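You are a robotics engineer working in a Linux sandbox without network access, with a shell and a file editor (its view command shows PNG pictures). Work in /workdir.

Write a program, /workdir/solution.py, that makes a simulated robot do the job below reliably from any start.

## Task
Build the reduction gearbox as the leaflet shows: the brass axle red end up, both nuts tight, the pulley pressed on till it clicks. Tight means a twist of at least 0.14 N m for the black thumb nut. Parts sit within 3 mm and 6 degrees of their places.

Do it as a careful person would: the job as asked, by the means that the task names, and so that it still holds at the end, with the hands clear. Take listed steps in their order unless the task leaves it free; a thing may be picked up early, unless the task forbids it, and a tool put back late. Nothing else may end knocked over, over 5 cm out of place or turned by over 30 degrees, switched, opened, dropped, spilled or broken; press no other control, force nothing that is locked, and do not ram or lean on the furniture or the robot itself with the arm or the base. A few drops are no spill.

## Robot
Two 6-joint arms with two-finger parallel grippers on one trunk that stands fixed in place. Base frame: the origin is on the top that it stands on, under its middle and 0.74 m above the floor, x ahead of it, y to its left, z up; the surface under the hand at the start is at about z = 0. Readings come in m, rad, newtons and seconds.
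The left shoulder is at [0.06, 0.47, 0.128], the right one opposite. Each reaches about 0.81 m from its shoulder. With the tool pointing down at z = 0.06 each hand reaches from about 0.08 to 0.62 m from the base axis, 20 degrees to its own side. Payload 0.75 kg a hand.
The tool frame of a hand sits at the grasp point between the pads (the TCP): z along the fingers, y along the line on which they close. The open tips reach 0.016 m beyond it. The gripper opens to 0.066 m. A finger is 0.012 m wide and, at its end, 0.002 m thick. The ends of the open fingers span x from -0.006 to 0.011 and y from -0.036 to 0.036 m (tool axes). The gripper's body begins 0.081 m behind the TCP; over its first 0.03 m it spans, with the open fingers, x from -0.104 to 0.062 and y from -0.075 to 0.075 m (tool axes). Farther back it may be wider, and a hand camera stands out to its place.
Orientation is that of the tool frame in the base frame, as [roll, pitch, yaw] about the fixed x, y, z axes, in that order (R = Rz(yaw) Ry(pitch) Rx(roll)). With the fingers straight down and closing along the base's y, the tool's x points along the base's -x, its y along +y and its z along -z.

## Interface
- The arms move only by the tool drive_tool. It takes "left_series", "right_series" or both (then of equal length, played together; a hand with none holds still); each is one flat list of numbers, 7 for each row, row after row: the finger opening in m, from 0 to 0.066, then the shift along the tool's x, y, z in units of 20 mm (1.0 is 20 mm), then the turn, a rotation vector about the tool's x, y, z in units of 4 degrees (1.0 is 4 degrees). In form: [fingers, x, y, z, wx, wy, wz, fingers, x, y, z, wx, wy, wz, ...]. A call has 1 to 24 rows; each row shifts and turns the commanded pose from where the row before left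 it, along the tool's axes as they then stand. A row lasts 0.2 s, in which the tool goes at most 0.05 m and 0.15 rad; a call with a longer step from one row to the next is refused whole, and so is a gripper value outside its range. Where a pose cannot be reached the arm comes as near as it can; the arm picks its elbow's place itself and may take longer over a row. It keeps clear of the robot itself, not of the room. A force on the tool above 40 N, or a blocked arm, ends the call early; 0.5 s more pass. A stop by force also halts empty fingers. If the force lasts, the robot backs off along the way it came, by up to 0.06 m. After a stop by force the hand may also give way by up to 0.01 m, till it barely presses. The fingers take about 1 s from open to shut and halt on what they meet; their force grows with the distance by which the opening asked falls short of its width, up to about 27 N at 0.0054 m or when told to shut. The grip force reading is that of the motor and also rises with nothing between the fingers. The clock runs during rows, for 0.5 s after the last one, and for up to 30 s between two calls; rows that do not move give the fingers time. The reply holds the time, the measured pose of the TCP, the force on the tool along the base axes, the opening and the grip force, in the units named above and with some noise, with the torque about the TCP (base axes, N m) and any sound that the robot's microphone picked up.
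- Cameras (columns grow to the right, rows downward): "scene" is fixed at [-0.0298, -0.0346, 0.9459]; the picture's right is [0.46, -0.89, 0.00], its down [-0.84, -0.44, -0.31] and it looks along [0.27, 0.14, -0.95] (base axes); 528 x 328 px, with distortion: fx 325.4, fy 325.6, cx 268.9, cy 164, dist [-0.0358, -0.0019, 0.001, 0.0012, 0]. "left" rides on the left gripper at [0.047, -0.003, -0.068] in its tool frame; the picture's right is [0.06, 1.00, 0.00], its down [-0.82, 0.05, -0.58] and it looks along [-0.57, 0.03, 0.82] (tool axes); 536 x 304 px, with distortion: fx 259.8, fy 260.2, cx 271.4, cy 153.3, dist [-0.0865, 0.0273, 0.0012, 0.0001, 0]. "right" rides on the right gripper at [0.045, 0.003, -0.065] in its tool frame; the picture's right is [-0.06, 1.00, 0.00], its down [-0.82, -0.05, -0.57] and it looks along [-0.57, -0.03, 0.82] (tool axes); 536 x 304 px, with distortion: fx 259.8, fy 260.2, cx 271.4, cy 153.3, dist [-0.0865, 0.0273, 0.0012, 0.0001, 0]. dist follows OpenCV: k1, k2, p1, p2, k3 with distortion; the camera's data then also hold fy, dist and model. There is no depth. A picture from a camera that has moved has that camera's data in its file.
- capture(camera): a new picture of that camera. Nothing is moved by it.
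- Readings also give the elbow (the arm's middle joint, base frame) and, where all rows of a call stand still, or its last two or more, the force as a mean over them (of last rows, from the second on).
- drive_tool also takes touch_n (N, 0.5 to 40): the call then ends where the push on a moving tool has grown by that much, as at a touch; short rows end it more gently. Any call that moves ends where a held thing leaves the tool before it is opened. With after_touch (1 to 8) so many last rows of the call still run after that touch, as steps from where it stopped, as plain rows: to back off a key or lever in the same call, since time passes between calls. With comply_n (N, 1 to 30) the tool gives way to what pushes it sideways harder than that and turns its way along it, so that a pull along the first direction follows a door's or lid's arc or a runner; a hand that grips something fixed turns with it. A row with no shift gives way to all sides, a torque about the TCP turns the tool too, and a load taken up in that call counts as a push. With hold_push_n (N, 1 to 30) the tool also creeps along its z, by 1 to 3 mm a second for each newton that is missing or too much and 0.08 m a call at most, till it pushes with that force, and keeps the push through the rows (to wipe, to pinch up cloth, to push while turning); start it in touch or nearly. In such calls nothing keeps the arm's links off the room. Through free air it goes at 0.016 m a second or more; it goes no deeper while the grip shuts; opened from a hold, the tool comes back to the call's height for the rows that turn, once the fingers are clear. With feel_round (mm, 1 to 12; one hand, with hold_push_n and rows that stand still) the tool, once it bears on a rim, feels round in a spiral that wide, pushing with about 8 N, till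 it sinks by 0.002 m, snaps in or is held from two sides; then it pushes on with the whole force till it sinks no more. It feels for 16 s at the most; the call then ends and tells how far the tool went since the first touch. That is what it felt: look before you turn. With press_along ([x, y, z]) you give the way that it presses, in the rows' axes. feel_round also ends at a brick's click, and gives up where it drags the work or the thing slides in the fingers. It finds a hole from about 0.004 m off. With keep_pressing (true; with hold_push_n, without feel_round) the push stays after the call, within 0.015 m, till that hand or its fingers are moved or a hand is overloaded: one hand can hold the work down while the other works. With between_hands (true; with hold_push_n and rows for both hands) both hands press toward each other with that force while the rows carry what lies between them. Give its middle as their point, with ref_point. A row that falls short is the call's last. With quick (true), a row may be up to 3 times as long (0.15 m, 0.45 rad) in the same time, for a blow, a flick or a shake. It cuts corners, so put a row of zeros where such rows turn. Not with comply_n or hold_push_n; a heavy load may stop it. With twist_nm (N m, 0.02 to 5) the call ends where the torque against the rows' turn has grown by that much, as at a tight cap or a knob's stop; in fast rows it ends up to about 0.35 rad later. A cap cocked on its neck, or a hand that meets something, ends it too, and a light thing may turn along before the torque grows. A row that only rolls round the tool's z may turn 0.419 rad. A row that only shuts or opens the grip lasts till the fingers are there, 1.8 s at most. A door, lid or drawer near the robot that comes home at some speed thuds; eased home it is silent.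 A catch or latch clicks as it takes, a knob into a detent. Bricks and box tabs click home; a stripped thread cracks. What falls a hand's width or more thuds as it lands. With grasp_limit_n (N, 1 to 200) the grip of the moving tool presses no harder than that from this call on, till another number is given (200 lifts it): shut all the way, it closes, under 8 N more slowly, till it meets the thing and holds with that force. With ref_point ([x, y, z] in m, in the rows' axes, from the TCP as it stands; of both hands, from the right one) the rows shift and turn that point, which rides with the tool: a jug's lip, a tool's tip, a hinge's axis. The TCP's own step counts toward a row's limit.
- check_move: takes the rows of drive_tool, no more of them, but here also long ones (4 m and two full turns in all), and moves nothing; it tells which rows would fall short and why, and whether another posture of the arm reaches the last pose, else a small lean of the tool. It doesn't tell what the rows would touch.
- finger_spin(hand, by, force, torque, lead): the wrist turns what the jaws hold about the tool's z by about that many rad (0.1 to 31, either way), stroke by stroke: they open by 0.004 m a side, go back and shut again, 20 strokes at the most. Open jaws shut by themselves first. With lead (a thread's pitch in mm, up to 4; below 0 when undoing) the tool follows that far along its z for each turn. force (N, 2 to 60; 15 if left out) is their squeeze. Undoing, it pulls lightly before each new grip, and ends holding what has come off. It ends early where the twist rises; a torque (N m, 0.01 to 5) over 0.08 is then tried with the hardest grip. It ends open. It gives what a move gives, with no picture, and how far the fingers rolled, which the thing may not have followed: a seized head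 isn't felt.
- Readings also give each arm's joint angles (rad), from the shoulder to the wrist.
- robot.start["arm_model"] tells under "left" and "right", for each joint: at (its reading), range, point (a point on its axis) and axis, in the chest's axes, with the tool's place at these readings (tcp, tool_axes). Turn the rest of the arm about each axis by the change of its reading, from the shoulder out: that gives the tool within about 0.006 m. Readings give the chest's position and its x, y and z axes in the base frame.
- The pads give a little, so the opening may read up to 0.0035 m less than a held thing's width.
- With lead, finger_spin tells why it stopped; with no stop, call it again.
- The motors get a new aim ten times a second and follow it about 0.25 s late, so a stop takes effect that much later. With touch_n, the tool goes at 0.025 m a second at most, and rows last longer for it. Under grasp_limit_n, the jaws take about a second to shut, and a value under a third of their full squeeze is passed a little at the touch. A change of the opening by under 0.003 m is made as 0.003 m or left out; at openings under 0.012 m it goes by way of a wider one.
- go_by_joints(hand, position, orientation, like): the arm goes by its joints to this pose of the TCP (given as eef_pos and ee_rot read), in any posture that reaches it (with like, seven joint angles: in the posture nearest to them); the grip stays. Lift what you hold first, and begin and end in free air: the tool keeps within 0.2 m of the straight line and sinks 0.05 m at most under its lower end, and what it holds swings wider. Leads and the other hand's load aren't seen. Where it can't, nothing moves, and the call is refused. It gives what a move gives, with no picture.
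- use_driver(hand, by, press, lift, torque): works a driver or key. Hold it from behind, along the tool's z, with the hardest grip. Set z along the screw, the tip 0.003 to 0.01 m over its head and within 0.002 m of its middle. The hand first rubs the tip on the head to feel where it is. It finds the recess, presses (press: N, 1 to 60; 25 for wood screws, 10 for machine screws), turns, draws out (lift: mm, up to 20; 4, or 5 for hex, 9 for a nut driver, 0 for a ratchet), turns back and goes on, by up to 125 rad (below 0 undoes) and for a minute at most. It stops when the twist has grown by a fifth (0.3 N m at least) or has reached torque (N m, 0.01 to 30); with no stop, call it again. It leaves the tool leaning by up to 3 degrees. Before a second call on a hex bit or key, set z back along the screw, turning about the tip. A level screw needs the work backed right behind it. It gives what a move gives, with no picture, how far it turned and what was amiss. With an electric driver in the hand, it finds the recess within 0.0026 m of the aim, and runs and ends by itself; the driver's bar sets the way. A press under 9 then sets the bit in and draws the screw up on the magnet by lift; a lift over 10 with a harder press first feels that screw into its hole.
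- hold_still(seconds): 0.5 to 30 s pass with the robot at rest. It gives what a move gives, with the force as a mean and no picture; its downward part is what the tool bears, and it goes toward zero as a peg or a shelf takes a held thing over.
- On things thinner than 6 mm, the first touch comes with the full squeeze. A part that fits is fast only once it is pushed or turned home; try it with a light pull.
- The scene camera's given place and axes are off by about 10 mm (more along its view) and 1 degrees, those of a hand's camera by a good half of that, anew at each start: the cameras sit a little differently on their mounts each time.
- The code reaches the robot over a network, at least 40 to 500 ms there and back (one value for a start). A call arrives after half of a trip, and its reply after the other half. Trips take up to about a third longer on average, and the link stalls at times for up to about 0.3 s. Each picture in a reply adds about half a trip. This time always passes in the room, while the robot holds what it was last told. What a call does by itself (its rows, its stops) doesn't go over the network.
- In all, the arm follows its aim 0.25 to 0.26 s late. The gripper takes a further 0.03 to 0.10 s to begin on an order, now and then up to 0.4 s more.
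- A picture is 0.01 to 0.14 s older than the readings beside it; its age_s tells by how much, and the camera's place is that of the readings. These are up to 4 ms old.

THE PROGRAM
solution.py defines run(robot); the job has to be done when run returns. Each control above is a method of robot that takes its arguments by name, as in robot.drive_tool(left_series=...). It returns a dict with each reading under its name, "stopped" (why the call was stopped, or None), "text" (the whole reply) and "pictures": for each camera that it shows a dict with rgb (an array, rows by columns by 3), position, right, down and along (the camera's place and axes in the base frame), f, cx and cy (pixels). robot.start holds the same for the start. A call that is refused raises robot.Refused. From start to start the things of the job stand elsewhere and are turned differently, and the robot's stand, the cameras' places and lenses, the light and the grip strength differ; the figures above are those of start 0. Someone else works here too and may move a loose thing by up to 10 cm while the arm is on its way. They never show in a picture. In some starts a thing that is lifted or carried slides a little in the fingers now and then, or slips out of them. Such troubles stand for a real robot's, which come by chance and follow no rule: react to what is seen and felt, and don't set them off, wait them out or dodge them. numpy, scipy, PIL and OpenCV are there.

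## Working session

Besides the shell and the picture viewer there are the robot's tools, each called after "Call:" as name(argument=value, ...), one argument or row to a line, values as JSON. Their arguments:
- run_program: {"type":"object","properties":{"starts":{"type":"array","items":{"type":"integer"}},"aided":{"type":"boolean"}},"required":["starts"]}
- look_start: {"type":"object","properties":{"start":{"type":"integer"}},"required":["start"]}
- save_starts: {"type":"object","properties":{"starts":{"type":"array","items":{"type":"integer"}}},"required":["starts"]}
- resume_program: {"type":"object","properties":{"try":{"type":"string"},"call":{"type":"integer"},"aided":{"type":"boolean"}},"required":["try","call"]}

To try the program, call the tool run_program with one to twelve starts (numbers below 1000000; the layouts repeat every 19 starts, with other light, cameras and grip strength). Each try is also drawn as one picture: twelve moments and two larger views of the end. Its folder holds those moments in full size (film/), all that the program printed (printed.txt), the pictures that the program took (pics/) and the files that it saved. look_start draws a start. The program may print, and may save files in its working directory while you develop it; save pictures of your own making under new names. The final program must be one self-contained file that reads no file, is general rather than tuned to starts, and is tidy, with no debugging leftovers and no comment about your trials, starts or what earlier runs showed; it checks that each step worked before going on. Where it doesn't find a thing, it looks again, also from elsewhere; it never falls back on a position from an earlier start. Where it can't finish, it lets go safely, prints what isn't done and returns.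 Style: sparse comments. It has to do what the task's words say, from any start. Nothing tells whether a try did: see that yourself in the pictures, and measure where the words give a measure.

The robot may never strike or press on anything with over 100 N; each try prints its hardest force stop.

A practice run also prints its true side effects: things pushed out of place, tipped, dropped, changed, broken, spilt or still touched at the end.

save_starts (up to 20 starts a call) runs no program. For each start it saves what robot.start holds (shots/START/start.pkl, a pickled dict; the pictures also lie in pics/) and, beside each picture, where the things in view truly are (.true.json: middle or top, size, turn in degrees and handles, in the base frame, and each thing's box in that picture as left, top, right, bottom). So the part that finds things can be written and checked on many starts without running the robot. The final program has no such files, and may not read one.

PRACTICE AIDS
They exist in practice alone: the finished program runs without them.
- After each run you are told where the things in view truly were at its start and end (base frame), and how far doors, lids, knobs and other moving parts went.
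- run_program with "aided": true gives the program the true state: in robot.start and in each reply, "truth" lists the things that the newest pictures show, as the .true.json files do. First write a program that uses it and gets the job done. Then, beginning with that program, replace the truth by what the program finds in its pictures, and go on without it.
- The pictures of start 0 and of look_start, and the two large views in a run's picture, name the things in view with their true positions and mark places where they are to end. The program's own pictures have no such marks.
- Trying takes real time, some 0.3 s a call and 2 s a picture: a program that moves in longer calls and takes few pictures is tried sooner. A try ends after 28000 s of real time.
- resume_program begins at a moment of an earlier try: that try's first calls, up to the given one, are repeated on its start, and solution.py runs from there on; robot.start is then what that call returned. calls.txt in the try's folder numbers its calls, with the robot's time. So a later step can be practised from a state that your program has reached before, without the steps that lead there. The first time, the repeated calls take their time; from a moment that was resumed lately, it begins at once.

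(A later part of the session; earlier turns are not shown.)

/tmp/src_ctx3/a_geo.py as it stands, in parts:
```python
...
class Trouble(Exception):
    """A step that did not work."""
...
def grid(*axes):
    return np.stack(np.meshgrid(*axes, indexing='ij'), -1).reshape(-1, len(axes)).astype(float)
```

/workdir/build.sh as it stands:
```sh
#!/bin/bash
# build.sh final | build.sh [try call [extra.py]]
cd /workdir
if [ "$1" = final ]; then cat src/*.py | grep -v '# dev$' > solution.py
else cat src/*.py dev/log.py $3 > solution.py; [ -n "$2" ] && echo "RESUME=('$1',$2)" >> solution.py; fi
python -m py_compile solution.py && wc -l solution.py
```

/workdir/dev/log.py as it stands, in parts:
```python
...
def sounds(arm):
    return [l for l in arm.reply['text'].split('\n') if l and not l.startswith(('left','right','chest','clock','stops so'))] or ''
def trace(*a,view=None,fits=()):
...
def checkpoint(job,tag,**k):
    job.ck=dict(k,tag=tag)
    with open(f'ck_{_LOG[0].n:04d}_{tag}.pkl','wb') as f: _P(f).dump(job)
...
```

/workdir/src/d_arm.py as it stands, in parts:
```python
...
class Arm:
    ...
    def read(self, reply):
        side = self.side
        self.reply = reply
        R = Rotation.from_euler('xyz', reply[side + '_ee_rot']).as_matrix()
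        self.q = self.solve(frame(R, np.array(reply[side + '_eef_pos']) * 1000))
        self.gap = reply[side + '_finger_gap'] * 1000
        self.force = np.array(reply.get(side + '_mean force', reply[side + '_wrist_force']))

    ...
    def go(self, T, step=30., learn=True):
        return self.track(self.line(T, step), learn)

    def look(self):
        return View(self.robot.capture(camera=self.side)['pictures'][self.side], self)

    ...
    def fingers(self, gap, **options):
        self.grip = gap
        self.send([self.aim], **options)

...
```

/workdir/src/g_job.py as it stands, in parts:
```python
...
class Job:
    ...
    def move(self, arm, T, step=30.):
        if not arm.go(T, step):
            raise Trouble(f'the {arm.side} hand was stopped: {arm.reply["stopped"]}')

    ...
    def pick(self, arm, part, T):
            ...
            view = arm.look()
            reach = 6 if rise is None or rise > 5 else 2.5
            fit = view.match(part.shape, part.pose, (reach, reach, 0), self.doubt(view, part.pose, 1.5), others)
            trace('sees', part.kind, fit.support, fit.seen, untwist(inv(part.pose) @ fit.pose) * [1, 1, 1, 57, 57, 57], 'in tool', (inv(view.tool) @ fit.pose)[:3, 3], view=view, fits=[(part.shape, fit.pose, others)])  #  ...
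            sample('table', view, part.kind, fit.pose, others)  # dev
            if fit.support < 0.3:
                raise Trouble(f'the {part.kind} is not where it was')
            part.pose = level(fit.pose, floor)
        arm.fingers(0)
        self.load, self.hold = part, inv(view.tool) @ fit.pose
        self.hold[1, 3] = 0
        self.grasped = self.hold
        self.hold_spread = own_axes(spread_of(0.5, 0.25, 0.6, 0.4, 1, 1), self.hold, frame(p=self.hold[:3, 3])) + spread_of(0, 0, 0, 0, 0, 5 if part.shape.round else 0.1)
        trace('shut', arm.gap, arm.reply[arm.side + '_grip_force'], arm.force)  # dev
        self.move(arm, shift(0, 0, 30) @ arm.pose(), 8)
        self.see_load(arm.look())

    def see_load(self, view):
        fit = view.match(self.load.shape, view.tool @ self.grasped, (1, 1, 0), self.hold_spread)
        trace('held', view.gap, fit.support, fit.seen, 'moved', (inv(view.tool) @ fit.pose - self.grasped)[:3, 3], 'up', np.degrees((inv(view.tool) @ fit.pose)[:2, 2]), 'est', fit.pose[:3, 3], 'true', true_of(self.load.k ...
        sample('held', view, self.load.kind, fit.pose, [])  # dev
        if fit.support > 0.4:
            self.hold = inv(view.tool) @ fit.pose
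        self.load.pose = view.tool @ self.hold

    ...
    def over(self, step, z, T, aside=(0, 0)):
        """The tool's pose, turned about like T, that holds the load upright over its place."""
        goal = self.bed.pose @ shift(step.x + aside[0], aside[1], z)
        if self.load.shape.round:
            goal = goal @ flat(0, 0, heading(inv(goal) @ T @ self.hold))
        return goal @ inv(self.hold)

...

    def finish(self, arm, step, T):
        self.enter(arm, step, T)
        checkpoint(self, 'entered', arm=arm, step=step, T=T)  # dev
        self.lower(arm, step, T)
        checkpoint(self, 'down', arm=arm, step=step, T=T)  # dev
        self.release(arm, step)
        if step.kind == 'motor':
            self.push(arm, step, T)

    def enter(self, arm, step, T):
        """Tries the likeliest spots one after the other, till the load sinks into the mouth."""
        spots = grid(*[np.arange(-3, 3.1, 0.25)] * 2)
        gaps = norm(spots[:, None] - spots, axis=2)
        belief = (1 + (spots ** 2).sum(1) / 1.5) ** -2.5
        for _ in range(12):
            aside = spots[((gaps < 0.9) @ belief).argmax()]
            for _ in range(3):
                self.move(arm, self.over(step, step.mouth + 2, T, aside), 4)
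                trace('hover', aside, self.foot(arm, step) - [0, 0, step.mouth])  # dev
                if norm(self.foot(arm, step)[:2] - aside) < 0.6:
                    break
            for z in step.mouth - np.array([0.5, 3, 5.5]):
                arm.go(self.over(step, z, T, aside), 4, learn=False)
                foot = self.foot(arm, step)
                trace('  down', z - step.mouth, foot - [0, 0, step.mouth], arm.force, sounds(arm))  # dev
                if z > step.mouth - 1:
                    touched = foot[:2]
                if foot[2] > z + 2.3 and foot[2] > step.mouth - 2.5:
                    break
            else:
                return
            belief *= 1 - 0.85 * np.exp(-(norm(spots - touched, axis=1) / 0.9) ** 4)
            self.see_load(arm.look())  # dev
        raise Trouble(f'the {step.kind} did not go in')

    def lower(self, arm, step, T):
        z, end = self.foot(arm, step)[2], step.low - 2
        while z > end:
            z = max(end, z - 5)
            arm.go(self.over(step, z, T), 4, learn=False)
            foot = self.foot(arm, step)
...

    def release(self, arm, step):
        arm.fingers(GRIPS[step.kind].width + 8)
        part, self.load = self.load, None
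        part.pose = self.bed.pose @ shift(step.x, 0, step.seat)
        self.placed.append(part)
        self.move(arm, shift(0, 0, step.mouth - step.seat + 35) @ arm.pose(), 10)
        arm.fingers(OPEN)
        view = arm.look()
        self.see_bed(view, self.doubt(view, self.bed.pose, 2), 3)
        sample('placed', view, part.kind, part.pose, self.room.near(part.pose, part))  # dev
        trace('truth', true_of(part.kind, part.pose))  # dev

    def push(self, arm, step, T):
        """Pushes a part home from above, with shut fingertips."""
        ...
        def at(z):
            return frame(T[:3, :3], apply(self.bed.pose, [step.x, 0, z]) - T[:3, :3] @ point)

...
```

View /tmp/a.png

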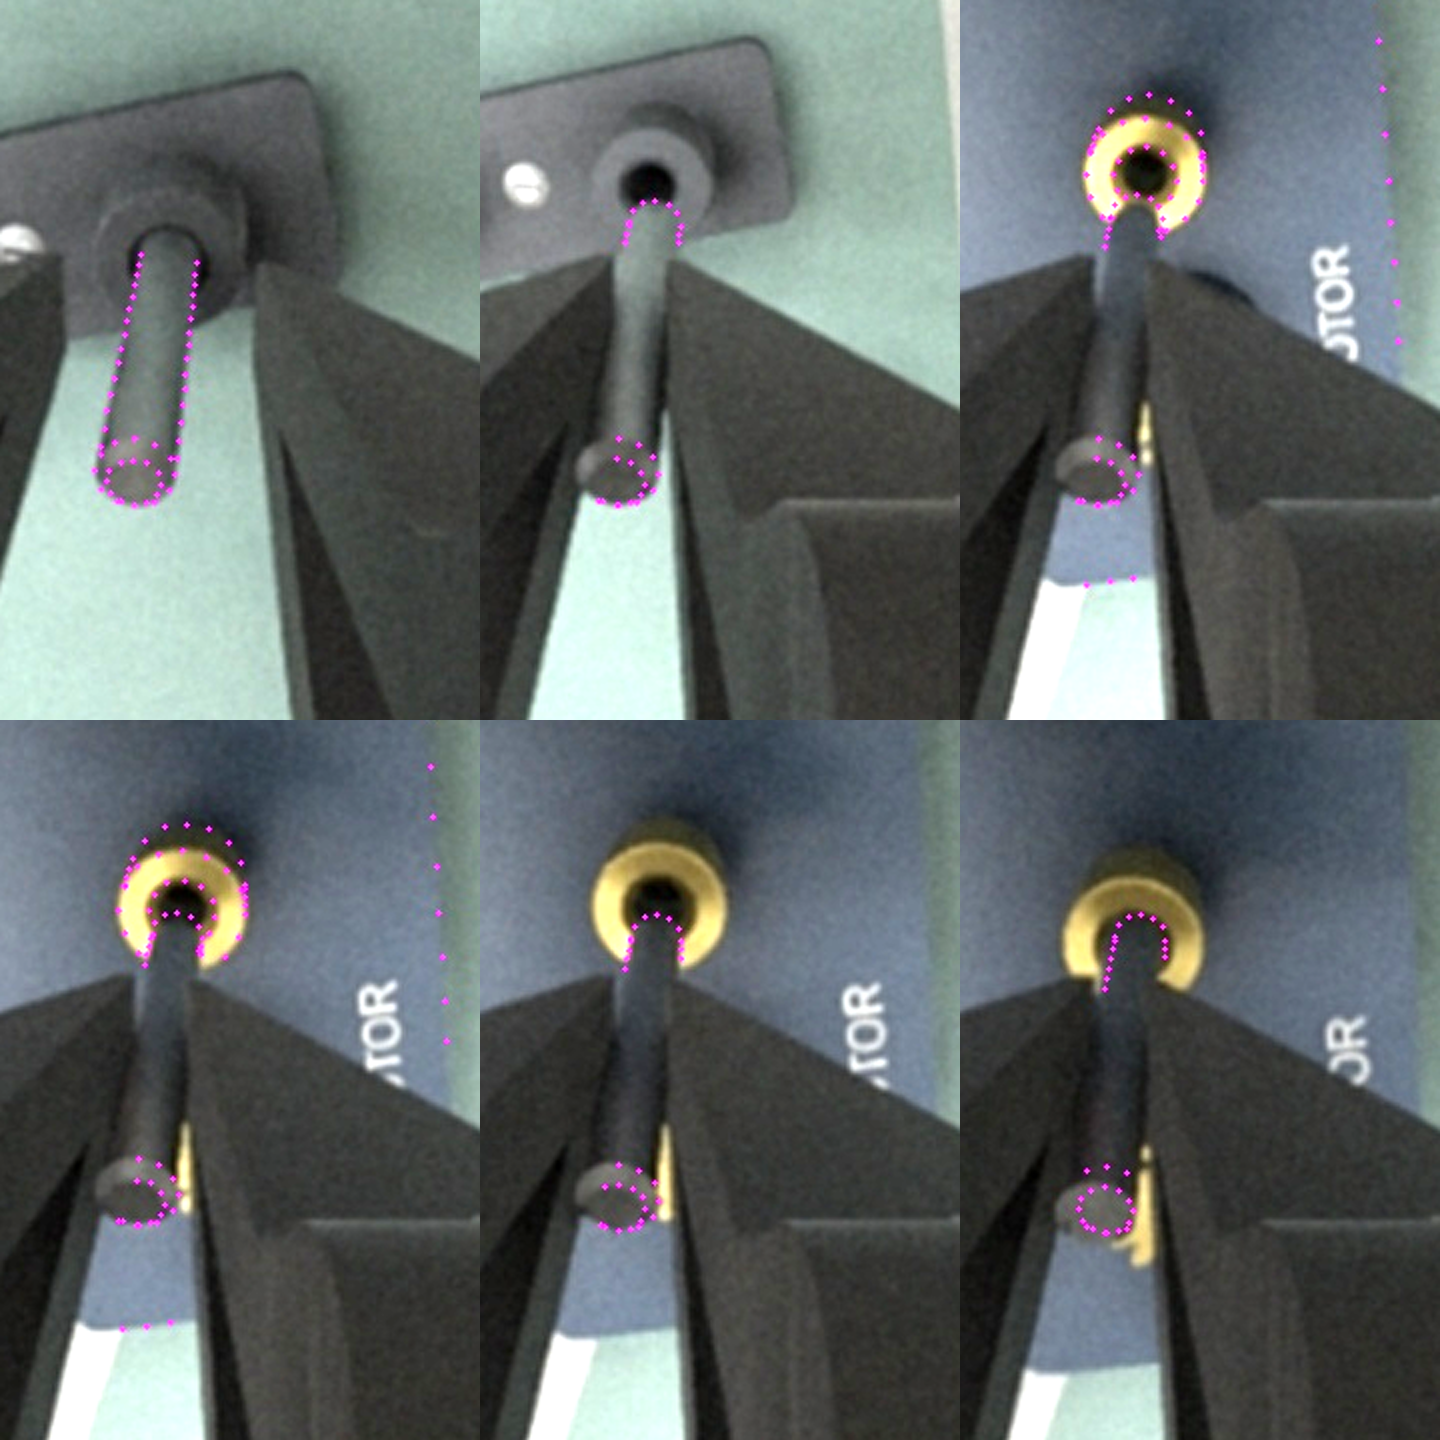

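```bash
cd /workdir && python - <<'E'
p='src/g_job.py';s=open(p).read()
a=s.index("    def finish(");b=s.index("    def release(")
s=s[:a]+'''    def finish(self, arm, step, T):
        aside = self.enter(arm, step, T)
        checkpoint(self, 'entered', arm=arm, step=step, T=T, aside=aside)  # dev
        self.finish2(arm, step, T, aside)

    def finish2(self, arm, step, T, aside):
        short = self.lower(arm, step, T, aside)
        checkpoint(self, 'down', arm=arm, step=step, T=T)  # dev
        if step.kind in ('thumb nut', 'pulley') or short > 5 and step.kind not in ('motor', 'steel axle', 'brass axle'):
            raise Trouble('not down')
        self.release(arm, step)
        if short > 2:
            self.push(arm, step, T)

    def enter(self, arm, step, T):
        """Tries the likeliest spots one after the other, till the load sinks into the mouth."""
        spots = grid(*[np.arange(-3, 3.1, 0.25)] * 2)
        gaps = norm(spots[:, None] - spots, axis=2)
        belief = (1 + (spots ** 2).sum(1) / 1.5) ** -2.5
        for _ in range(12):
            aside = spots[((gaps < 0.9) @ belief).argmax()]
            for _ in range(3):
                self.move(arm, self.over(step, step.mouth + 3, T, aside), 4)
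                trace('hover', aside, self.foot(arm, step) - [0, 0, step.mouth])  # dev
                if norm(self.foot(arm, step)[:2] - aside) < 0.6:
                    break
            for z in step.mouth - np.array([0, 2.5, 5]):
                arm.go(self.over(step, z, T, aside), 4, learn=False)
                foot = self.foot(arm, step)
                trace('  down', z - step.mouth, foot - [0, 0, step.mouth], arm.force, sounds(arm))  # dev
                if z > step.mouth - 1:
                    touched = foot[:2]
                if foot[2] > z + 2.3 and foot[2] > step.mouth - 2.5:
                    break
            else:
                return (aside + foot[:2]) / 2
            belief *= 1 - 0.85 * np.exp(-(norm(spots - touched, axis=1) / 0.9) ** 4)
            self.see_load(arm.look())  # dev
        raise Trouble(f'the {step.kind} did not go in')

    def lower(self, arm, step, T, aside):
        z, end = self.foot(arm, step)[2], step.low - 2
        while z > end:
            z = max(end, z - 5)
            arm.go(self.over(step, z, T, aside), 4, learn=False)
            foot = self.foot(arm, step)
            trace('lower', z - step.seat, foot - [0, 0, step.seat], arm.force, sounds(arm))  # dev
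            if foot[2] > z + 3 and arm.force[2] > 4:
                break
        self.see_load(arm.look())
        return self.foot(arm, step)[2] - step.seat

'''+s[b:]
s=s.replace("""        arm.fingers(0)
        self.move(arm, at(top + 14), 10)""","""        arm.fingers(0 if step.kind == 'motor' or 'axle' in step.kind else 9)
        self.move(arm, at(top + 14), 10)""")
open(p,'w').write(s)
E
./build.sh 018 132
```

```text
1364 solution.py
```

Call:
resume_program(
  try="018",
  call=132,
  aided=true,
)

```text
refused: try: one of 009_start6, 009_start4, 009_start8, 010_start6, 011_start6, 012_start6, 013_start6, 014_start6, 015_start6, 016_start6, 017_start6, 018_start6
```

```bash
cd /workdir && ./build.sh 018_start6 132
```

```text
1364 solution.py
```

Call:
resume_program(
  try="018_start6",
  call=132,
  aided=true,
)

```text
start 6: the program ran to its end; ended at 721 s after 371 calls; force stops 0; side effects: gb nut is still touched; picture: runs/019_start6/film.png
truly, at the start (base frame, m): gearbox bed middle [0.16, 0.133, 0.041], turned 117.0 degrees; pinion motor middle [0.283, -0.013, 0.018], turned -123.0 degrees; long collar middle [0.305, 0.04, 0.009], turned -62.0 degrees; white nylon gear middle [0.331, 0.097, 0.008], turned 73.0 degrees; yellow nylon gear middle [0.401, 0.218, 0.008], turned 174.0 degrees; green nylon gear middle [0.444, 0.393, 0.007], turned -30.0 degrees; bridge plate middle [0.415, 0.05, 0.015], turned -90.0 degrees; black thumb nut middle [0.27, 0.097, 0.006], turned 92.0 degrees; black thumb nut middle [0.23, -0.023, 0.006], turned 108.0 degrees; output pulley middle [0.47, 0.101, 0.007], turned 11.0 degrees; drive wheel middle [0.365, -0.41, 0.03], turned 90.0 degrees; robot chassis middle [0.31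, -0.56, 0.042], turned -90.0 degrees; brass thumb nut middle [0.41, -0.34, 0.008], turned -90.0 degrees; tall spacer middle [0.345, -0.335, 0.014], turned -90.0 degrees; yellow drive motor middle [0.245, -0.415, 0.011], turned -90.0 degrees; brass thumb nut middle [0.41, -0.284, 0.008], turned -90.0 degrees
truly, at the end (base frame, m): gearbox bed middle [0.159, 0.132, 0.041], turned 118.0 degrees; pinion motor middle [0.185, 0.083, 0.024], turned -77.0 degrees; white nylon gear middle [0.171, 0.11, 0.042], turned 43.0 degrees; yellow nylon gear middle [0.155, 0.139, 0.051], turned 114.0 degrees; green nylon gear middle [0.139, 0.169, 0.059], turned -15.0 degrees; bridge plate middle [0.159, 0.132, 0.07], turned 119.0 degrees; black thumb nut middle [0.199, 0.058, 0.085], turned 73.0 degrees; black thumb nut middle [0.23, -0.023, 0.006], turned 108.0 degrees; output pulley middle [0.47, 0.101, 0.007], turned 11.0 degrees; robot chassis middle [0.31, -0.56, 0.042], turned -90.0 degrees; yellow drive motor middle [0.245, -0.415, 0.011], turned -90.0 degrees; drive wheel middle [0.365, -0.41, 0.03], turned 90.0 degrees; tall spacer middle [0.345, -0.335, 0.014], turned -90.0 degrees; long battery cell middle [0.273, -0.315, 0.012], turned -90.0 degrees; long battery cell middle [0.227, -0.315, 0.012], turned -90.0 degrees; brass thumb nut middle [0.41, -0.34, 0.008], turned -90.0 degrees
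1] in tool [-0.5  1.  25.8]
[466] settled 3 [-1.5  0.6 -0.6] [-0.7  1.7 -0.8]
[467] sees thumb nut 0.67 1.00 [ 0.1 -0.   0.6 -0.1 -0.  -0. ] in tool [-0.8  1.3 19.6]
[468] shut 20.50 24.70 [-1.   1.5 -0.2]
[470] held 20.50 0.79 0.65 moved [ 0.2  0.  -0.1] up [ 0.4 -0.1] est [266.6  94.6  32.2] true [270, 95] foot 31 tilt 0
[473] held 20.50 0.84 0.65 moved [ 0.3  0.  -0.2] up [ 0.1 -0. ] est [195.   56.7 124.9] true [198, 57] foot 124 tilt 1
[473] bed 0.62 0.08 [-0.3  0.1  0.1 -0.4 -0.1  0.1] at [157.1 132.4   0.1] true [160, 133] foot 0 tilt 0
[475] held 20.50 0.87 0.65 moved [ 0.3  0.  -0.3] up [-0.3 -0. ] est [195.6  55.1  96.2] true [198, 55] foot 95 tilt 0
[475] bed 0.62 0.06 [ 0.3  0.2  1.  -0.3  0.   0.1] at [156.7 132.5   1.1] true [160, 133] foot 0 tilt 0
[477] held 20.30 0.75 0.65 moved [ 0.3  0.1 -0.3] up [-0.  0.] est [194.1  54.5  87.9] true [197, 54] foot 87 tilt 1
[477] bed 0.77 0.04 [ 0.4 -0.2  0.1 -0.1 -0.1  0. ] at [156.7 133.    1.2] true [160, 133] foot 0 tilt 0
[478] hover [0. 0.] [ 0.7 -0.5  2.5]
[479] hover [0. 0.] [1.4 0.5 2.2]
[480] hover [0. 0.] [ 0.3 -0.6  2.4]
[481]   down 0.00 [ 0.3  1.7 -0. ] [ 0.1  0.4 -0.4] 
[482]   down -2.50 [-0.5  1.4 -0.1] [-0.2  1.1 -0.3] 
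[483] held 20.30 0.76 0.65 moved [ 0.4 -0.  -0.3] up [0.4 0. ] est [193.7  54.8  82.3] true [196, 55] foot 81 tilt 1
[484] hover [0. 0.] [1.5 0.2 2.9]
[485] hover [0. 0.] [ 0.  -0.7  2.7]
[486] hover [0. 0.] [-0.3 -0.2  3.1]
[487]   down 0.00 [-1.3 -0.3  2.1] [-0.1  0.  -0.7] 
[488]   down -2.50 [-1.7 -0.  -0.3] [ 1.8 -2.   2.8] 
[489]   down -5.00 [-1.7 -0.  -0.5] [-0.6  0.1 -0.6] 
[490] held 20.50 0.74 0.67 moved [ 0.4 -0.1 -0.3] up [ 0.2 -0. ] est [195.1  55.7  81.6] true [198, 56] foot 80 tilt 2
[491] hover [0.2 0. ] [-1.5  2.4  5.3]
[492] hover [0.2 0. ] [ 1.3 -1.1  2.6]
[493] hover [0.2 0. ] [-0.6 -0.3  3.1]
[494]   down 0.00 [ 0.5 -1.3  0.9] [ 0.3 -0.4 -0.6] 
[495]   down -2.50 [-0.3 -1.3 -1.9] [ 0.9 -1.8  0.3] 
[496]   down -5.00 [-0.3 -1.2 -2. ] [-0.7  0.9  4.2] 
[497] held 20.70 0.78 0.68 moved [0.6 0.1 0. ] up [0.9 0.1] est [195.4  57.4  79.7] true [198, 58] foot 79 tilt 0
[498] hover [0. 0.] [-0.3  0.3  3. ]
[499]   down 0.00 [-0.4  0.6  0.3] [ 0.2 -0.9  0.1] 
[500]   down -2.50 [-0.5 -1.7 -2.5] [ 0.9 -0.2 -1. ] 
[501]   down -5.00 [-0.5 -1.7 -2.5] [ 0.2 -1.1  2.9] 
[502] lower 0.79 [-0.6 -1.7  5.8] [-0.5  0.8  4.8] 
[503] held 21.10 0.70 0.67 moved [ 0.9 -0.2  0.1] up [ 1.2 -0.1] est [195.8  57.5  79.6] true [199, 58] foot 79 tilt 0
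[503] TROUBLE not down
```

```bash
cd /workdir; grep -v -E "settled|sees|shut" runs/019*/printed.txt | cut -c1-150 | sed -e 's/  */ /g' | head -190
```

```text
[133] hover [0. 0.] [1.5 0.4 3.1]
[134] hover [0. 0.] [ 0.5 -0.1 3.3]
[135] down 0.00 [-1.3 -0.1 1.2] [-0.7 0.4 0.5] 
[136] down -2.50 [-2. 0. 1.1] [0. 1.1 1.5] 
[137] held 4.70 0.85 0.43 moved [-0.6 0.1 -0.2] up [0.2 0.1] est [169.2 107.7 36.1] true [172, 107] foot 34 tilt 1
[138] hover [0.2 0. ] [-1.5 -0.6 4.5]
[139] hover [0.2 0. ] [-0.8 -0.3 4. ]
[140] hover [0.2 0. ] [-0.2 -0.4 2.3]
[141] down 0.00 [ 0.8 -0.4 -0.8] [ 0.9 0. -0.2] 
[142] down -2.50 [ 1.2 -0.5 -2.1] [-0.7 0.6 -0.9] 
[143] down -5.00 [ 1. -0.3 -5.4] [0.4 1. 1.1] 
[144] lower 1.60 [ 1.1 -0.1 1.5] [-0.5 -0.7 1.1] 
[145] lower -2 [ 0.6 -0.1 1.4] [-0.5 2.6 5.8] 
[146] held 4.70 0.55 0.43 moved [-0.6 0.1 -0.4] up [-0.4 0.1] est [168.3 110.5 24.1] true [171, 110] foot 22 tilt 2
[150] bed 0.79 0.41 [-0.2 0.3 0.2 0.2 0.1 -0.1] at [156.8 132.9 1. ] true [160, 133] foot 0 tilt 0
[150] truth [171, 111] foot 22 tilt 0
[150] === plan Step(kind='steel axle', x=7.4, seat=22, mouth=34) 0.00 left [-0.7 -0.3 2.5 0. 0.9 0.4] [-1.3 0.1 2. 0. 1. 0. ]
[163] held 4.60 0.79 0.41 moved [-0.7 -0. -0.3] up [ 1.2 -0. ] est [225.5 336.1 34.2] true [229, 336] foot 34 tilt 1
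[167] held 4.60 0.81 0.41 moved [-0.9 0.3 -0.3] up [ 1.3 -0.2] est [154.2 139.5 79.8] true [157, 139] foot 78 tilt 1
[167] bed 0.90 0.24 [-0.1 0. 0.6 0. 0.1 -0. ] at [156.8 132.8 0.6] true [160, 133] foot 0 tilt 0
[169] held 4.60 0.88 0.41 moved [-1. 0.2 -0.3] up [ 1.4 -0.1] est [153.7 136.4 47.9] true [157, 136] foot 46 tilt 0
[169] bed 0.83 0.22 [-0.1 -0. -0. 0. 0. 0. ] at [156.9 132.7 0.5] true [160, 133] foot 0 tilt 0
[171] held 4.60 0.74 0.43 moved [0.1 0.2 0. ] up [ 0. -0.1] est [153.5 139.2 39. ] true [157, 137] foot 38 tilt 1
[171] bed 0.84 0.21 [ 0.2 0.1 -0. -0. -0. 0. ] at [156.8 132.8 0.5] true [160, 133] foot 0 tilt 0
[172] hover [0. 0.] [-0.7 -0.1 3. ]
[173] hover [0. 0.] [ 0.6 -1. 3.7]
[174] hover [0. 0.] [ 0.8 -0.2 2.9]
[175] down 0.00 [-0.8 0.4 0.9] [ 0.3 -1. 0.4] 
[176] down -2.50 [-1.4 0.5 0.7] [ 0. -0.5 1.3] 
[177] held 4.60 0.83 0.43 moved [-0.1 0.1 -0.2] up [-0.4 0.1] est [153.5 137.1 35.4] true [157, 136] foot 34 tilt 0
[178] hover [ 0.2 -0.2] [-0.4 -0.3 2.5]
[179] hover [ 0.2 -0.2] [-0.2 -0.4 3.2]
[180] down 0.00 [ 1.1 -0.6 -0.2] [-1. 0.7 0.1] 
[181] down -2.50 [ 0.5 -0.3 -1.2] [ 0.7 0.5 -0.7] 
[182] down -5.00 [ 1.3 -0.2 -4.5] [-1.5 0.8 -1.5] 
[183] lower 2.46 [ 1.2 -0.3 3.2] [-0.4 0.4 -0.3] 
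[184] lower -2 [ 1. -0.4 0.8] [-0.6 0.1 1.9] 
[185] held 4.60 0.68 0.43 moved [ 0. -0. -0.2] up [-0.8 0. ] est [153.3 139.6 23.4] true [156, 139] foot 22 tilt 1
[189] bed 0.83 0.57 [ 0.2 -0.1 0.1 0.1 0. 0. ] at [156.8 133.1 0.6] true [160, 133] foot 0 tilt 0
[189] truth [156, 140] foot 22 tilt 0
[189] === plan Step(kind='brass axle', x=42.2, seat=22, mouth=34) 0.00 left [-0.8 -0.2 2.4 0. 0.9 0. ] [-1.3 -0. 2.1 0. 1. 0. ]
[202] held 4.70 0.77 0.46 moved [0.4 0. 0.1] up [-0.2 -0.2] est [226.1 297.5 34.3] true [229, 297] foot 34 tilt 1
[206] held 4.70 0.80 0.47 moved [0.4 0.3 0. ] up [-0.2 -0.2] est [138.2 171.3 77.8] true [141, 171] foot 77 tilt 1
[206] bed 0.85 0.23 [-0.3 -0. 0.4 0.1 0.1 -0. ] at [156.9 132.9 0.4] true [160, 133] foot 0 tilt 0
[208] held 4.70 0.79 0.47 moved [0. 0.1 0.1] up [ 0.1 -0.1] est [138.9 168. 47.5] true [142, 168] foot 47 tilt 1
[208] bed 0.85 0.22 [ 0.1 0.2 -0.1 0. -0. 0. ] at [156.7 132.9 0.3] true [160, 133] foot 0 tilt 0
[210] held 4.70 0.78 0.47 moved [0.3 0.1 0.1] up [-0.1 -0.1] est [138.7 170.1 39.8] true [141, 170] foot 39 tilt 1
[210] bed 0.86 0.21 [ 0. -0. -0.2 -0.1 -0. 0. ] at [156.8 132.9 0.1] true [160, 133] foot 0 tilt 0
[211] hover [0. 0.] [ 0.9 -0.2 3. ]
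[212] hover [0. 0.] [0.2 0.1 2.9]
[213] down 0.00 [-1.6 -0.5 0.5] [-0.3 0.4 0.4] 
[214] down -2.50 [-3.5 -0.5 0.5] [0.7 1.2 2.4] 
[215] held 4.70 0.73 0.46 moved [ 0.2 -0. -0. ] up [-0.6 -0. ] est [139.6 166.9 34.8] true [142, 167] foot 34 tilt 1
[216] hover [0. 0.] [-0. -1.1 2.5]
[217] hover [0. 0.] [-1.8 -1.1 3.8]
[218] hover [0. 0.] [-1.7 0.1 3.8]
[219] down 0.00 [ 0.5 -0.5 -0.7] [ 0.1 -0.1 -0.9] 
[220] down -2.50 [-0.4 -0.2 -2.9] [ 0.5 -0.9 -0.7] 
[221] down -5.00 [ 0.2 -0.1 -5.6] [ 0.1 0.9 -1. ] 
[222] lower 1.36 [ 0. -0.1 1.1] [0. 0.2 0.4] 
[223] lower -2 [-0.3 0.1 0.6] [-0.2 0.1 1.8] 
[224] held 4.70 0.60 0.45 moved [-0.8 -0.2 -0.4] up [0.2 0.2] est [137.8 168.4 23.1] true [140, 170] foot 22 tilt 2
[228] bed 0.83 0.62 [ 0. 0.2 0.1 0.1 0.1 -0. ] at [156.6 132.9 0.2] true [160, 133] foot 0 tilt 0
[228] truth [140, 170] foot 22 tilt 0
[228] === plan Step(kind='long collar', x=42.2, seat=34, mouth=88) 0.32 left [-1.1 0.6 1.4 0. 1.1 0.5] [-1.3 0. 2.2 0. 0.9 0. ]
[241] held 11.80 0.69 0.52 moved [-0.3 -0. -0.2] up [-0.5 0.1] est [301.1 41. 28.7] true [304, 42] foot 28 tilt 0
[244] held 11.80 0.74 0.54 moved [-0.3 -0.1 -0.2] up [-0.5 -0. ] est [137.3 171.9 133.5] true [140, 172] foot 134 tilt 1
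[244] bed 0.88 0.29 [-0.1 -0.3 0.4 0.1 0.2 0.1] at [156.9 132.9 0.4] true [160, 133] foot 0 tilt 0
[246] held 11.80 0.75 0.54 moved [-0.3 0. -0.2] up [-0.4 0.1] est [138.3 170.5 102.9] true [141, 171] foot 103 tilt 0
[246] bed 0.87 0.24 [ 0. 0.1 -0.1 0.1 -0. -0. ] at [156.8 132.9 0.3] true [160, 133] foot 0 tilt 0
[248] held 11.80 0.71 0.52 moved [-0.3 0. -0.2] up [-0.3 0.1] est [138.4 169.4 93.7] true [141, 169] foot 94 tilt 1
[248] bed 0.86 0.23 [-0. -0. -0. 0. 0. -0.] at [156.8 132.9 0.3] true [160, 133] foot 0 tilt 0
[249] hover [0. 0.] [ 0.7 -0.1 2.3]
[250] hover [0. 0.] [-2.1 0. 4.4]
[251] hover [0. 0.] [ 0.1 -0.5 2.5]
[252] down 0.00 [ 0.2 0.8 -1.1] [-0.1 0.9 -0.3] 
[253] down -2.50 [-1.8 0.9 -1.8] [-0.3 -0.1 0.6] 
[254] down -5.00 [-0.1 0.1 -6.3] [ 1. -0.4 -0.4] 
[255] lower 42.67 [ 0.5 0.8 41.8] [0.2 1.9 1.3] 
[256] lower 37.67 [ 1.7 0.1 36.8] [-0.1 1.6 0.4] 
[257] lower 32.67 [ 0.6 0.6 32.4] [-0.3 0. -0.2] 
[258] lower 27.67 [ 0.2 0.4 26.3] [-0.4 0. -0.6] 
[259] lower 22.67 [ 0.2 0.1 22.8] [ 0.5 -1.9 0. ] 
[260] lower 17.67 [ 0.1 -0.1 17.2] [-0.2 -0.2 -0.4] 
[261] lower 12.67 [ 0.7 0.8 11.9] [ 0.1 -0.4 -1.7] 
[262] lower 7.67 [1.2 0.4 7. ] [-0.4 -0.6 -0.1] 
[263] lower 2.67 [-0. 0.2 2.7] [ 0.1 -0.4 0.5] 
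[264] lower -2 [ 0.1 0.5 -0.5] [-0.3 0.8 8.1] 
[265] held 11.80 0.50 0.54 moved [-0. -0.2 -0.4] up [-2.1 -0. ] est [136.8 169.9 34.1] true [140, 170] foot 34 tilt 0
[269] bed 0.86 0.61 [ 0.4 -0. 0.1 -0. -0. 0. ] at [156.6 133.3 0.3] true [160, 133] foot 0 tilt 0
[269] truth [140, 170] foot 34 tilt 0
[269] === plan Step(kind='short collar', x=7.4, seat=34, mouth=76) 0.31 left [-0.7 0.1 2.2 0. 0.8 0.1] [-1.3 0.1 2. 0. 1. 0.3]
[281] held 11.80 0.83 0.63 moved [ 0.1 0.1 -0.1] up [-0.2 0.3] est [285.6 269.5 29.6] true [289, 269] foot 30 tilt 0
[284] held 11.80 0.82 0.63 moved [ 0.1 -0. -0.1] up [0.3 0.2] est [153.2 137.8 121.7] true [156, 137] foot 121 tilt 1
[284] bed 0.90 0.27 [-0.4 0. 0.3 0.1 0.1 0. ] at [156.8 133. 0.3] true [160, 133] foot 0 tilt 0
[286] held 11.80 0.79 0.63 moved [ 0.1 0. -0.1] up [0.6 0.3] est [152.2 140.5 90.1] true [155, 140] foot 89 tilt 1
[286] bed 0.87 0.20 [-0.2 0.1 0.3 0. 0.1 -0. ] at [156.8 132.7 0.6] true [160, 133] foot 0 tilt 0
[288] held 11.80 0.80 0.63 moved [ 0. 0. -0.] up [0.4 0.2] est [153. 138.2 82.5] true [156, 138] foot 82 tilt 1
[288] bed 0.89 0.19 [ 0.3 -0.1 -0.1 0. -0. 0. ] at [156.7 133. 0.4] true [160, 133] foot 0 tilt 0
[289] hover [0. 0.] [-1.5 0.4 3.3]
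[290] hover [0. 0.] [-1.2 -0. 2.9]
[291] hover [0. 0.] [ 2.1 -0.4 3. ]
[292] down 0.00 [0.6 0.1 0.1] [0.6 0.5 0.2] 
[293] down -2.50 [-0.1 -0.1 -2.6] [-0.4 0.6 -1.7] 
[294] down -5.00 [ 0. 0.2 -5.5] [ 0. -0.7 0. ] 
[295] lower 31.53 [ 1.1 -0.2 31.1] [-0.5 -0.1 -0.1] 
[296] lower 26.53 [-0.2 0.1 25.6] [ 0.1 0. -0.5] 
[297] lower 21.53 [-0.7 0.5 21.8] [ 0.7 -0.9 0. ] 
[298] lower 16.53 [-0.3 -0.5 16.8] [ 0.1 0.2 -1. ] 
[299] lower 11.53 [-0.2 -0.7 12. ] [ 0.3 1.3 -0.7] 
[300] lower 6.53 [ 0.1 -0.4 7.1] [ 0. -0.1 0. ] 
[301] lower 1.53 [ 0.1 -0.2 1.8] [ 0.7 -1. 1. ] 
[302] lower -2 [ 0.2 -0.1 0.4] [-1.2 2.6 4.4] 
[303] held 11.80 0.62 0.63 moved [-0.1 -0. 0. ] up [-0.3 0.3] est [153.3 138.8 34.7] true [156, 139] foot 34 tilt 1
[307] bed 0.84 0.49 [-0. -0.1 0.1 0.1 -0. 0. ] at [156.8 133.1 0.5] true [160, 133] foot 0 tilt 0
[307] truth [156, 139] foot 34 tilt 0
[307] === plan Step(kind='white gear', x=-25.0, seat=34, mouth=76) 0.01 left [-0.9 0.5 1.6 0. 1.1 -0.1] [-1.3 0.2 1.9 0. 1. 0.1]
[319] held 14.40 0.88 0.66 moved [ 1.3 -0. 0.1] up [-0.5 0.2] est [327.7 95.9 30.3] true [331, 96] foot 29 tilt 0
[322] held 14.40 0.81 0.66 moved [ 1.2 -0. 0.3] up [-0.2 0.2] est [167.6 108.9 120. ] true [170, 109] foot 119 tilt 1
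[322] bed 0.73 0.11 [-0.2 0. 0.2 0.1 0. 0.1] at [156.9 132.9 0.2] true [160, 133] foot 0 tilt 0
[324] held 14.40 0.85 0.66 moved [ 1.3 -0. 0.1] up [-0.2 0.3] est [169.2 111.3 89. ] true [172, 111] foot 88 tilt 0
[324] bed 0.69 0.14 [-0.1 0.2 0.6 0.1 0.1 -0.1] at [156.8 132.7 0.8] true [160, 133] foot 0 tilt 0
[326] held 14.40 0.81 0.66 moved [ 1.2 -0.1 0.2] up [-0.3 0.3] est [169. 110.4 82.6] true [172, 110] foot 82 tilt 0
[326] bed 0.67 0.14 [-0.1 -0.1 0.1 -0.1 0. 0.1] at [156.9 132.6 0.9] true [160, 133] foot 0 tilt 0
[327] hover [0. 0.] [-0.3 -0.4 3.2]
[328] down 0.00 [-0.8 -0.4 -0.4] [ 0.2 -1.1 -0.5] 
[329] down -2.50 [-0.5 -0.5 -2.5] [-0.2 0.1 0. ] 
[330] down -5.00 [-0.4 -0.5 -4.5] [ 0.5 0. -0.5] 
[331] lower 32.54 [-0.2 -0.4 32.7] [ 0.1 0.5 -1.2] 
[332] lower 27.54 [-0.3 -0.3 27.7] [ 0. -0.4 -0.8] 
[333] lower 22.54 [-0.8 -0.1 23. ] [-0.2 0.3 0.6] 
[334] lower 17.54 [-0.6 0.3 18.3] [-0.8 0.1 0.4] 
[335] lower 12.54 [-0.1 -0.3 12.3] [-0.6 -0.5 -0.8] 
[336] lower 7.54 [ 0.8 -0.4 7.5] [-0.4 -1.3 -0.8] 
[337] lower 2.54 [-0. 0.1 2.6] [-0.3 -0.5 1.4] 
[338] lower -2 [ 0.2 -0.1 0. ] [-0.9 0.8 -0.5] 
[339] held 14.40 0.75 0.66 moved [1.4 0. 0.1] up [-0.7 0.1] est [168.4 110.4 34.9] true [172, 110] foot 34 tilt 1
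[343] bed 0.83 0.29 [ 0. 0. -0.5 0. -0. -0.1] at [156.9 132.6 0.5] true [160, 133] foot 0 tilt 0
[343] truth [172, 110] foot 34 tilt 0
[343] === plan Step(kind='yellow gear', x=7.4, seat=43, mouth=76) 0.00 left [-0.6 0.4 1.7 0. 1. -0.3] [-1.3 0.1 2. 0. 1. 0. ]
[357] held 14.80 0.91 0.64 moved [0.6 0. 0.2] up [-0.3 0.3] est [397.3 217.9 29. ] true [401, 218] foot 29 tilt 0
[360] held 14.80 0.90 0.64 moved [0.5 0. 0.1] up [0. 0.2] est [154.8 138.2 121.3] true [158, 138] foot 120 tilt 1
[360] bed 0.82 0.13 [0.4 0.1 0.5 0.4 0.2 0. ] at [156.6 132.9 0.5] true [160, 133] foot 0 tilt 0
[362] held 14.80 0.90 0.64 moved [ 0.5 -0. 0.2] up [0. 0.3] est [153. 139.9 91.1] true [156, 140] foot 90 tilt 0
[362] bed 0.82 0.14 [-0.1 -0.1 0.1 0.1 -0.1 -0.1] at [156.8 132.9 0.6] true [160, 133] foot 0 tilt 0
[364] held 14.80 0.91 0.64 moved [0.5 0. 0.1] up [-0. 0.2] est [154.8 138.9 82.7] true [158, 139] foot 82 tilt 0
[364] bed 0.79 0.17 [-0.2 0.3 0. 0. 0. 0. ] at [156.6 132.6 0.6] true [160, 133] foot 0 tilt 0
[365] hover [0. 0.] [1.3 0.3 2.8]
[366] hover [0. 0.] [0.4 0. 3.2]
[367] down 0.00 [-0.2 0.1 1. ] [-0.3 1.3 -0.5] 
[368] down -2.50 [-0.2 -0. -2.4] [0.6 0.1 0.3] 
[369] down -5.00 [-0.3 -0.2 -5.7] [ 0.7 -0.9 -0.4] 
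[370] lower 22.25 [ 0.4 -0.5 21.7] [ 0.3 0.2 -0.1] 
[371] lower 17.25 [-0.7 -0.4 16.8] [-0.6 -1.1 -0.1] 
[372] lower 12.25 [-0.6 -0.2 12.1] [ 0. -1. 0.4] 
[373] lower 7.25 [ 0.3 -0.4 6.9] [ 0.2 1.8 -0.1] 
[374] lower 2.25 [-0.2 -0.2 2.4] [ 0.1 -2.2 1.3] 
[375] lower -2 [-0.2 -0. -0.1] [0.1 0.8 5. ] 
[376] held 14.80 0.79 0.64 moved [0.6 0. 0. ] up [0.1 0.2] est [153.7 138.6 44. ] true [157, 138] foot 43 tilt 0
[380] bed 0.80 0.34 [ 0.2 -0.1 0.2 -0.2 -0.1 0. ] at [156.6 132.9 0.8] true [160, 133] foot 0 tilt 0
[380] truth [157, 138] foot 43 tilt 0
[380] === plan Step(kind='green gear', x=42.2, seat=52, mouth=88) 0.06 left [-0.2 0.3 1.9 0. 0.9 1.4] [-1.3 -0. 2.1 0. 1. 0. ]
[394] held 14.60 0.81 0.63 moved [-0.5 0. 0. ] up [0.1 0.2] est [442.1 391.4 29.6] true [445, 392] foot 29 tilt 0
[397] held 14.60 0.82 0.63 moved [-0.5 0.1 0.1] up [0.1 0.1] est [136.9 172.4 130.9] true [139, 172] foot 130 tilt 1
[397] bed 0.89 0.05 [-0.1 -0.5 0.5 0. 0. 0.1] at [157.1 133. 0.5] true [160, 133] foot 0 tilt 0
[399] held 14.60 0.81 0.63 moved [-0.6 0. 0.1] up [0.1 0.2] est [141.5 170.5 102.2] true [144, 170] foot 101 tilt 0
[399] bed 0.82 0.13 [ 0.3 0.2 0.3 0.2 -0.1 -0.1] at [156.9 133.2 0.8] true [160, 133] foot 0 tilt 0
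[401] held 14.60 0.81 0.63 moved [-0.6 0. 0.1] up [0.1 0.1] est [139.7 171.8 94. ] true [142, 171] foot 93 tilt 0
[401] bed 0.90 0.08 [ 0.1 -0.4 -0. 0.1 -0. 0. ] at [157.2 133.4 0.8] true [160, 133] foot 0 tilt 0
[402] hover [0. 0.] [ 0.2 -1. 3.6]
[403] hover [0. 0.] [-0.2 -0.5 3.5]
[404] down 0.00 [ 0.7 -0.4 -1.7] [ 1. 0. -0.6] 
[405] down -2.50 [ 0. -0.2 -2.5] [ 0.1 -0.1 0.3] 
[406] down -5.00 [ 0.3 0.3 -5.6] [-0.3 0. -1.6] 
[407] lower 25.38 [ 0.6 -0.7 23.9] [-0.5 -1.1 -0.9] 
[408] lower 20.38 [ 0.5 -0.5 18.6] [ 1.1 -0.8 -0.6] 
[409] lower 15.38 [ 0.1 -0.3 14.7] [ 0.4 -0.5 0.4] 
[410] lower 10.38 [ 1.7 -0.2 8.9] [-0.7 0.1 0.1] 
[411] lower 5.38 [ 1.6 -0.3 4.4] [ 0.5 -0.3 -0.2] 
[412] lower 0.38 [ 0.2 0.3 -0.2] [-0.2 -0.4 1.4] 
[413] lower -2 [-0.9 0.4 -0.2] [0.4 0.2 5.7] 
[414] held 14.60 0.71 0.63 moved [-0.4 0. -0.1] up [-0.6 0.1] est [138.1 169.5 52.9] true [141, 169] foot 51 tilt 1
[418] bed 0.83 0.32 [-0.3 0.6 0.1 0. -0. 0. ] at [156.8 132.9 0.9] true [160, 133] foot 0 tilt 0
[418] truth [141, 170] foot 52 tilt 0
[418] === plan Step(kind='bridge plate', x=0, seat=66.7, mouth=88) 2.39 left [-0.8 0.7 1.2 -0.1 1.1 -2.3] [-1.3 0.2 1.8 -0. 1.2 -0.1]
[433] held 23.60 0.93 0.55 moved [-0.4 0.1 0. ] up [ 7.6 -0.3] est [409.4 49.7 43.8] true [413, 51] foot 42 tilt 0
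[437] held 23.60 0.79 0.55 moved [-0.5 0.1 0.2] up [ 7.7 -0.3] est [156.5 136.3 131. ] true [159, 136] foot 130 tilt 0
[437] bed 0.68 0.03 [-0.4 -0. 0. -0. 0. 0. ] at [157. 132.5 0. ] true [160, 133] foot 0 tilt 0
[439] held 23.60 0.79 0.55 moved [-0.4 0.1 -0. ] up [ 7.5 -0.3] est [157.7 135.1 101.7] true [160, 135] foot 100 tilt 1
[439] bed 0.91 0.05 [ 0.1 -0. 0.8 0. 0. -0. ] at [157. 132.6 0.8] true [160, 133] foot 0 tilt 0
```

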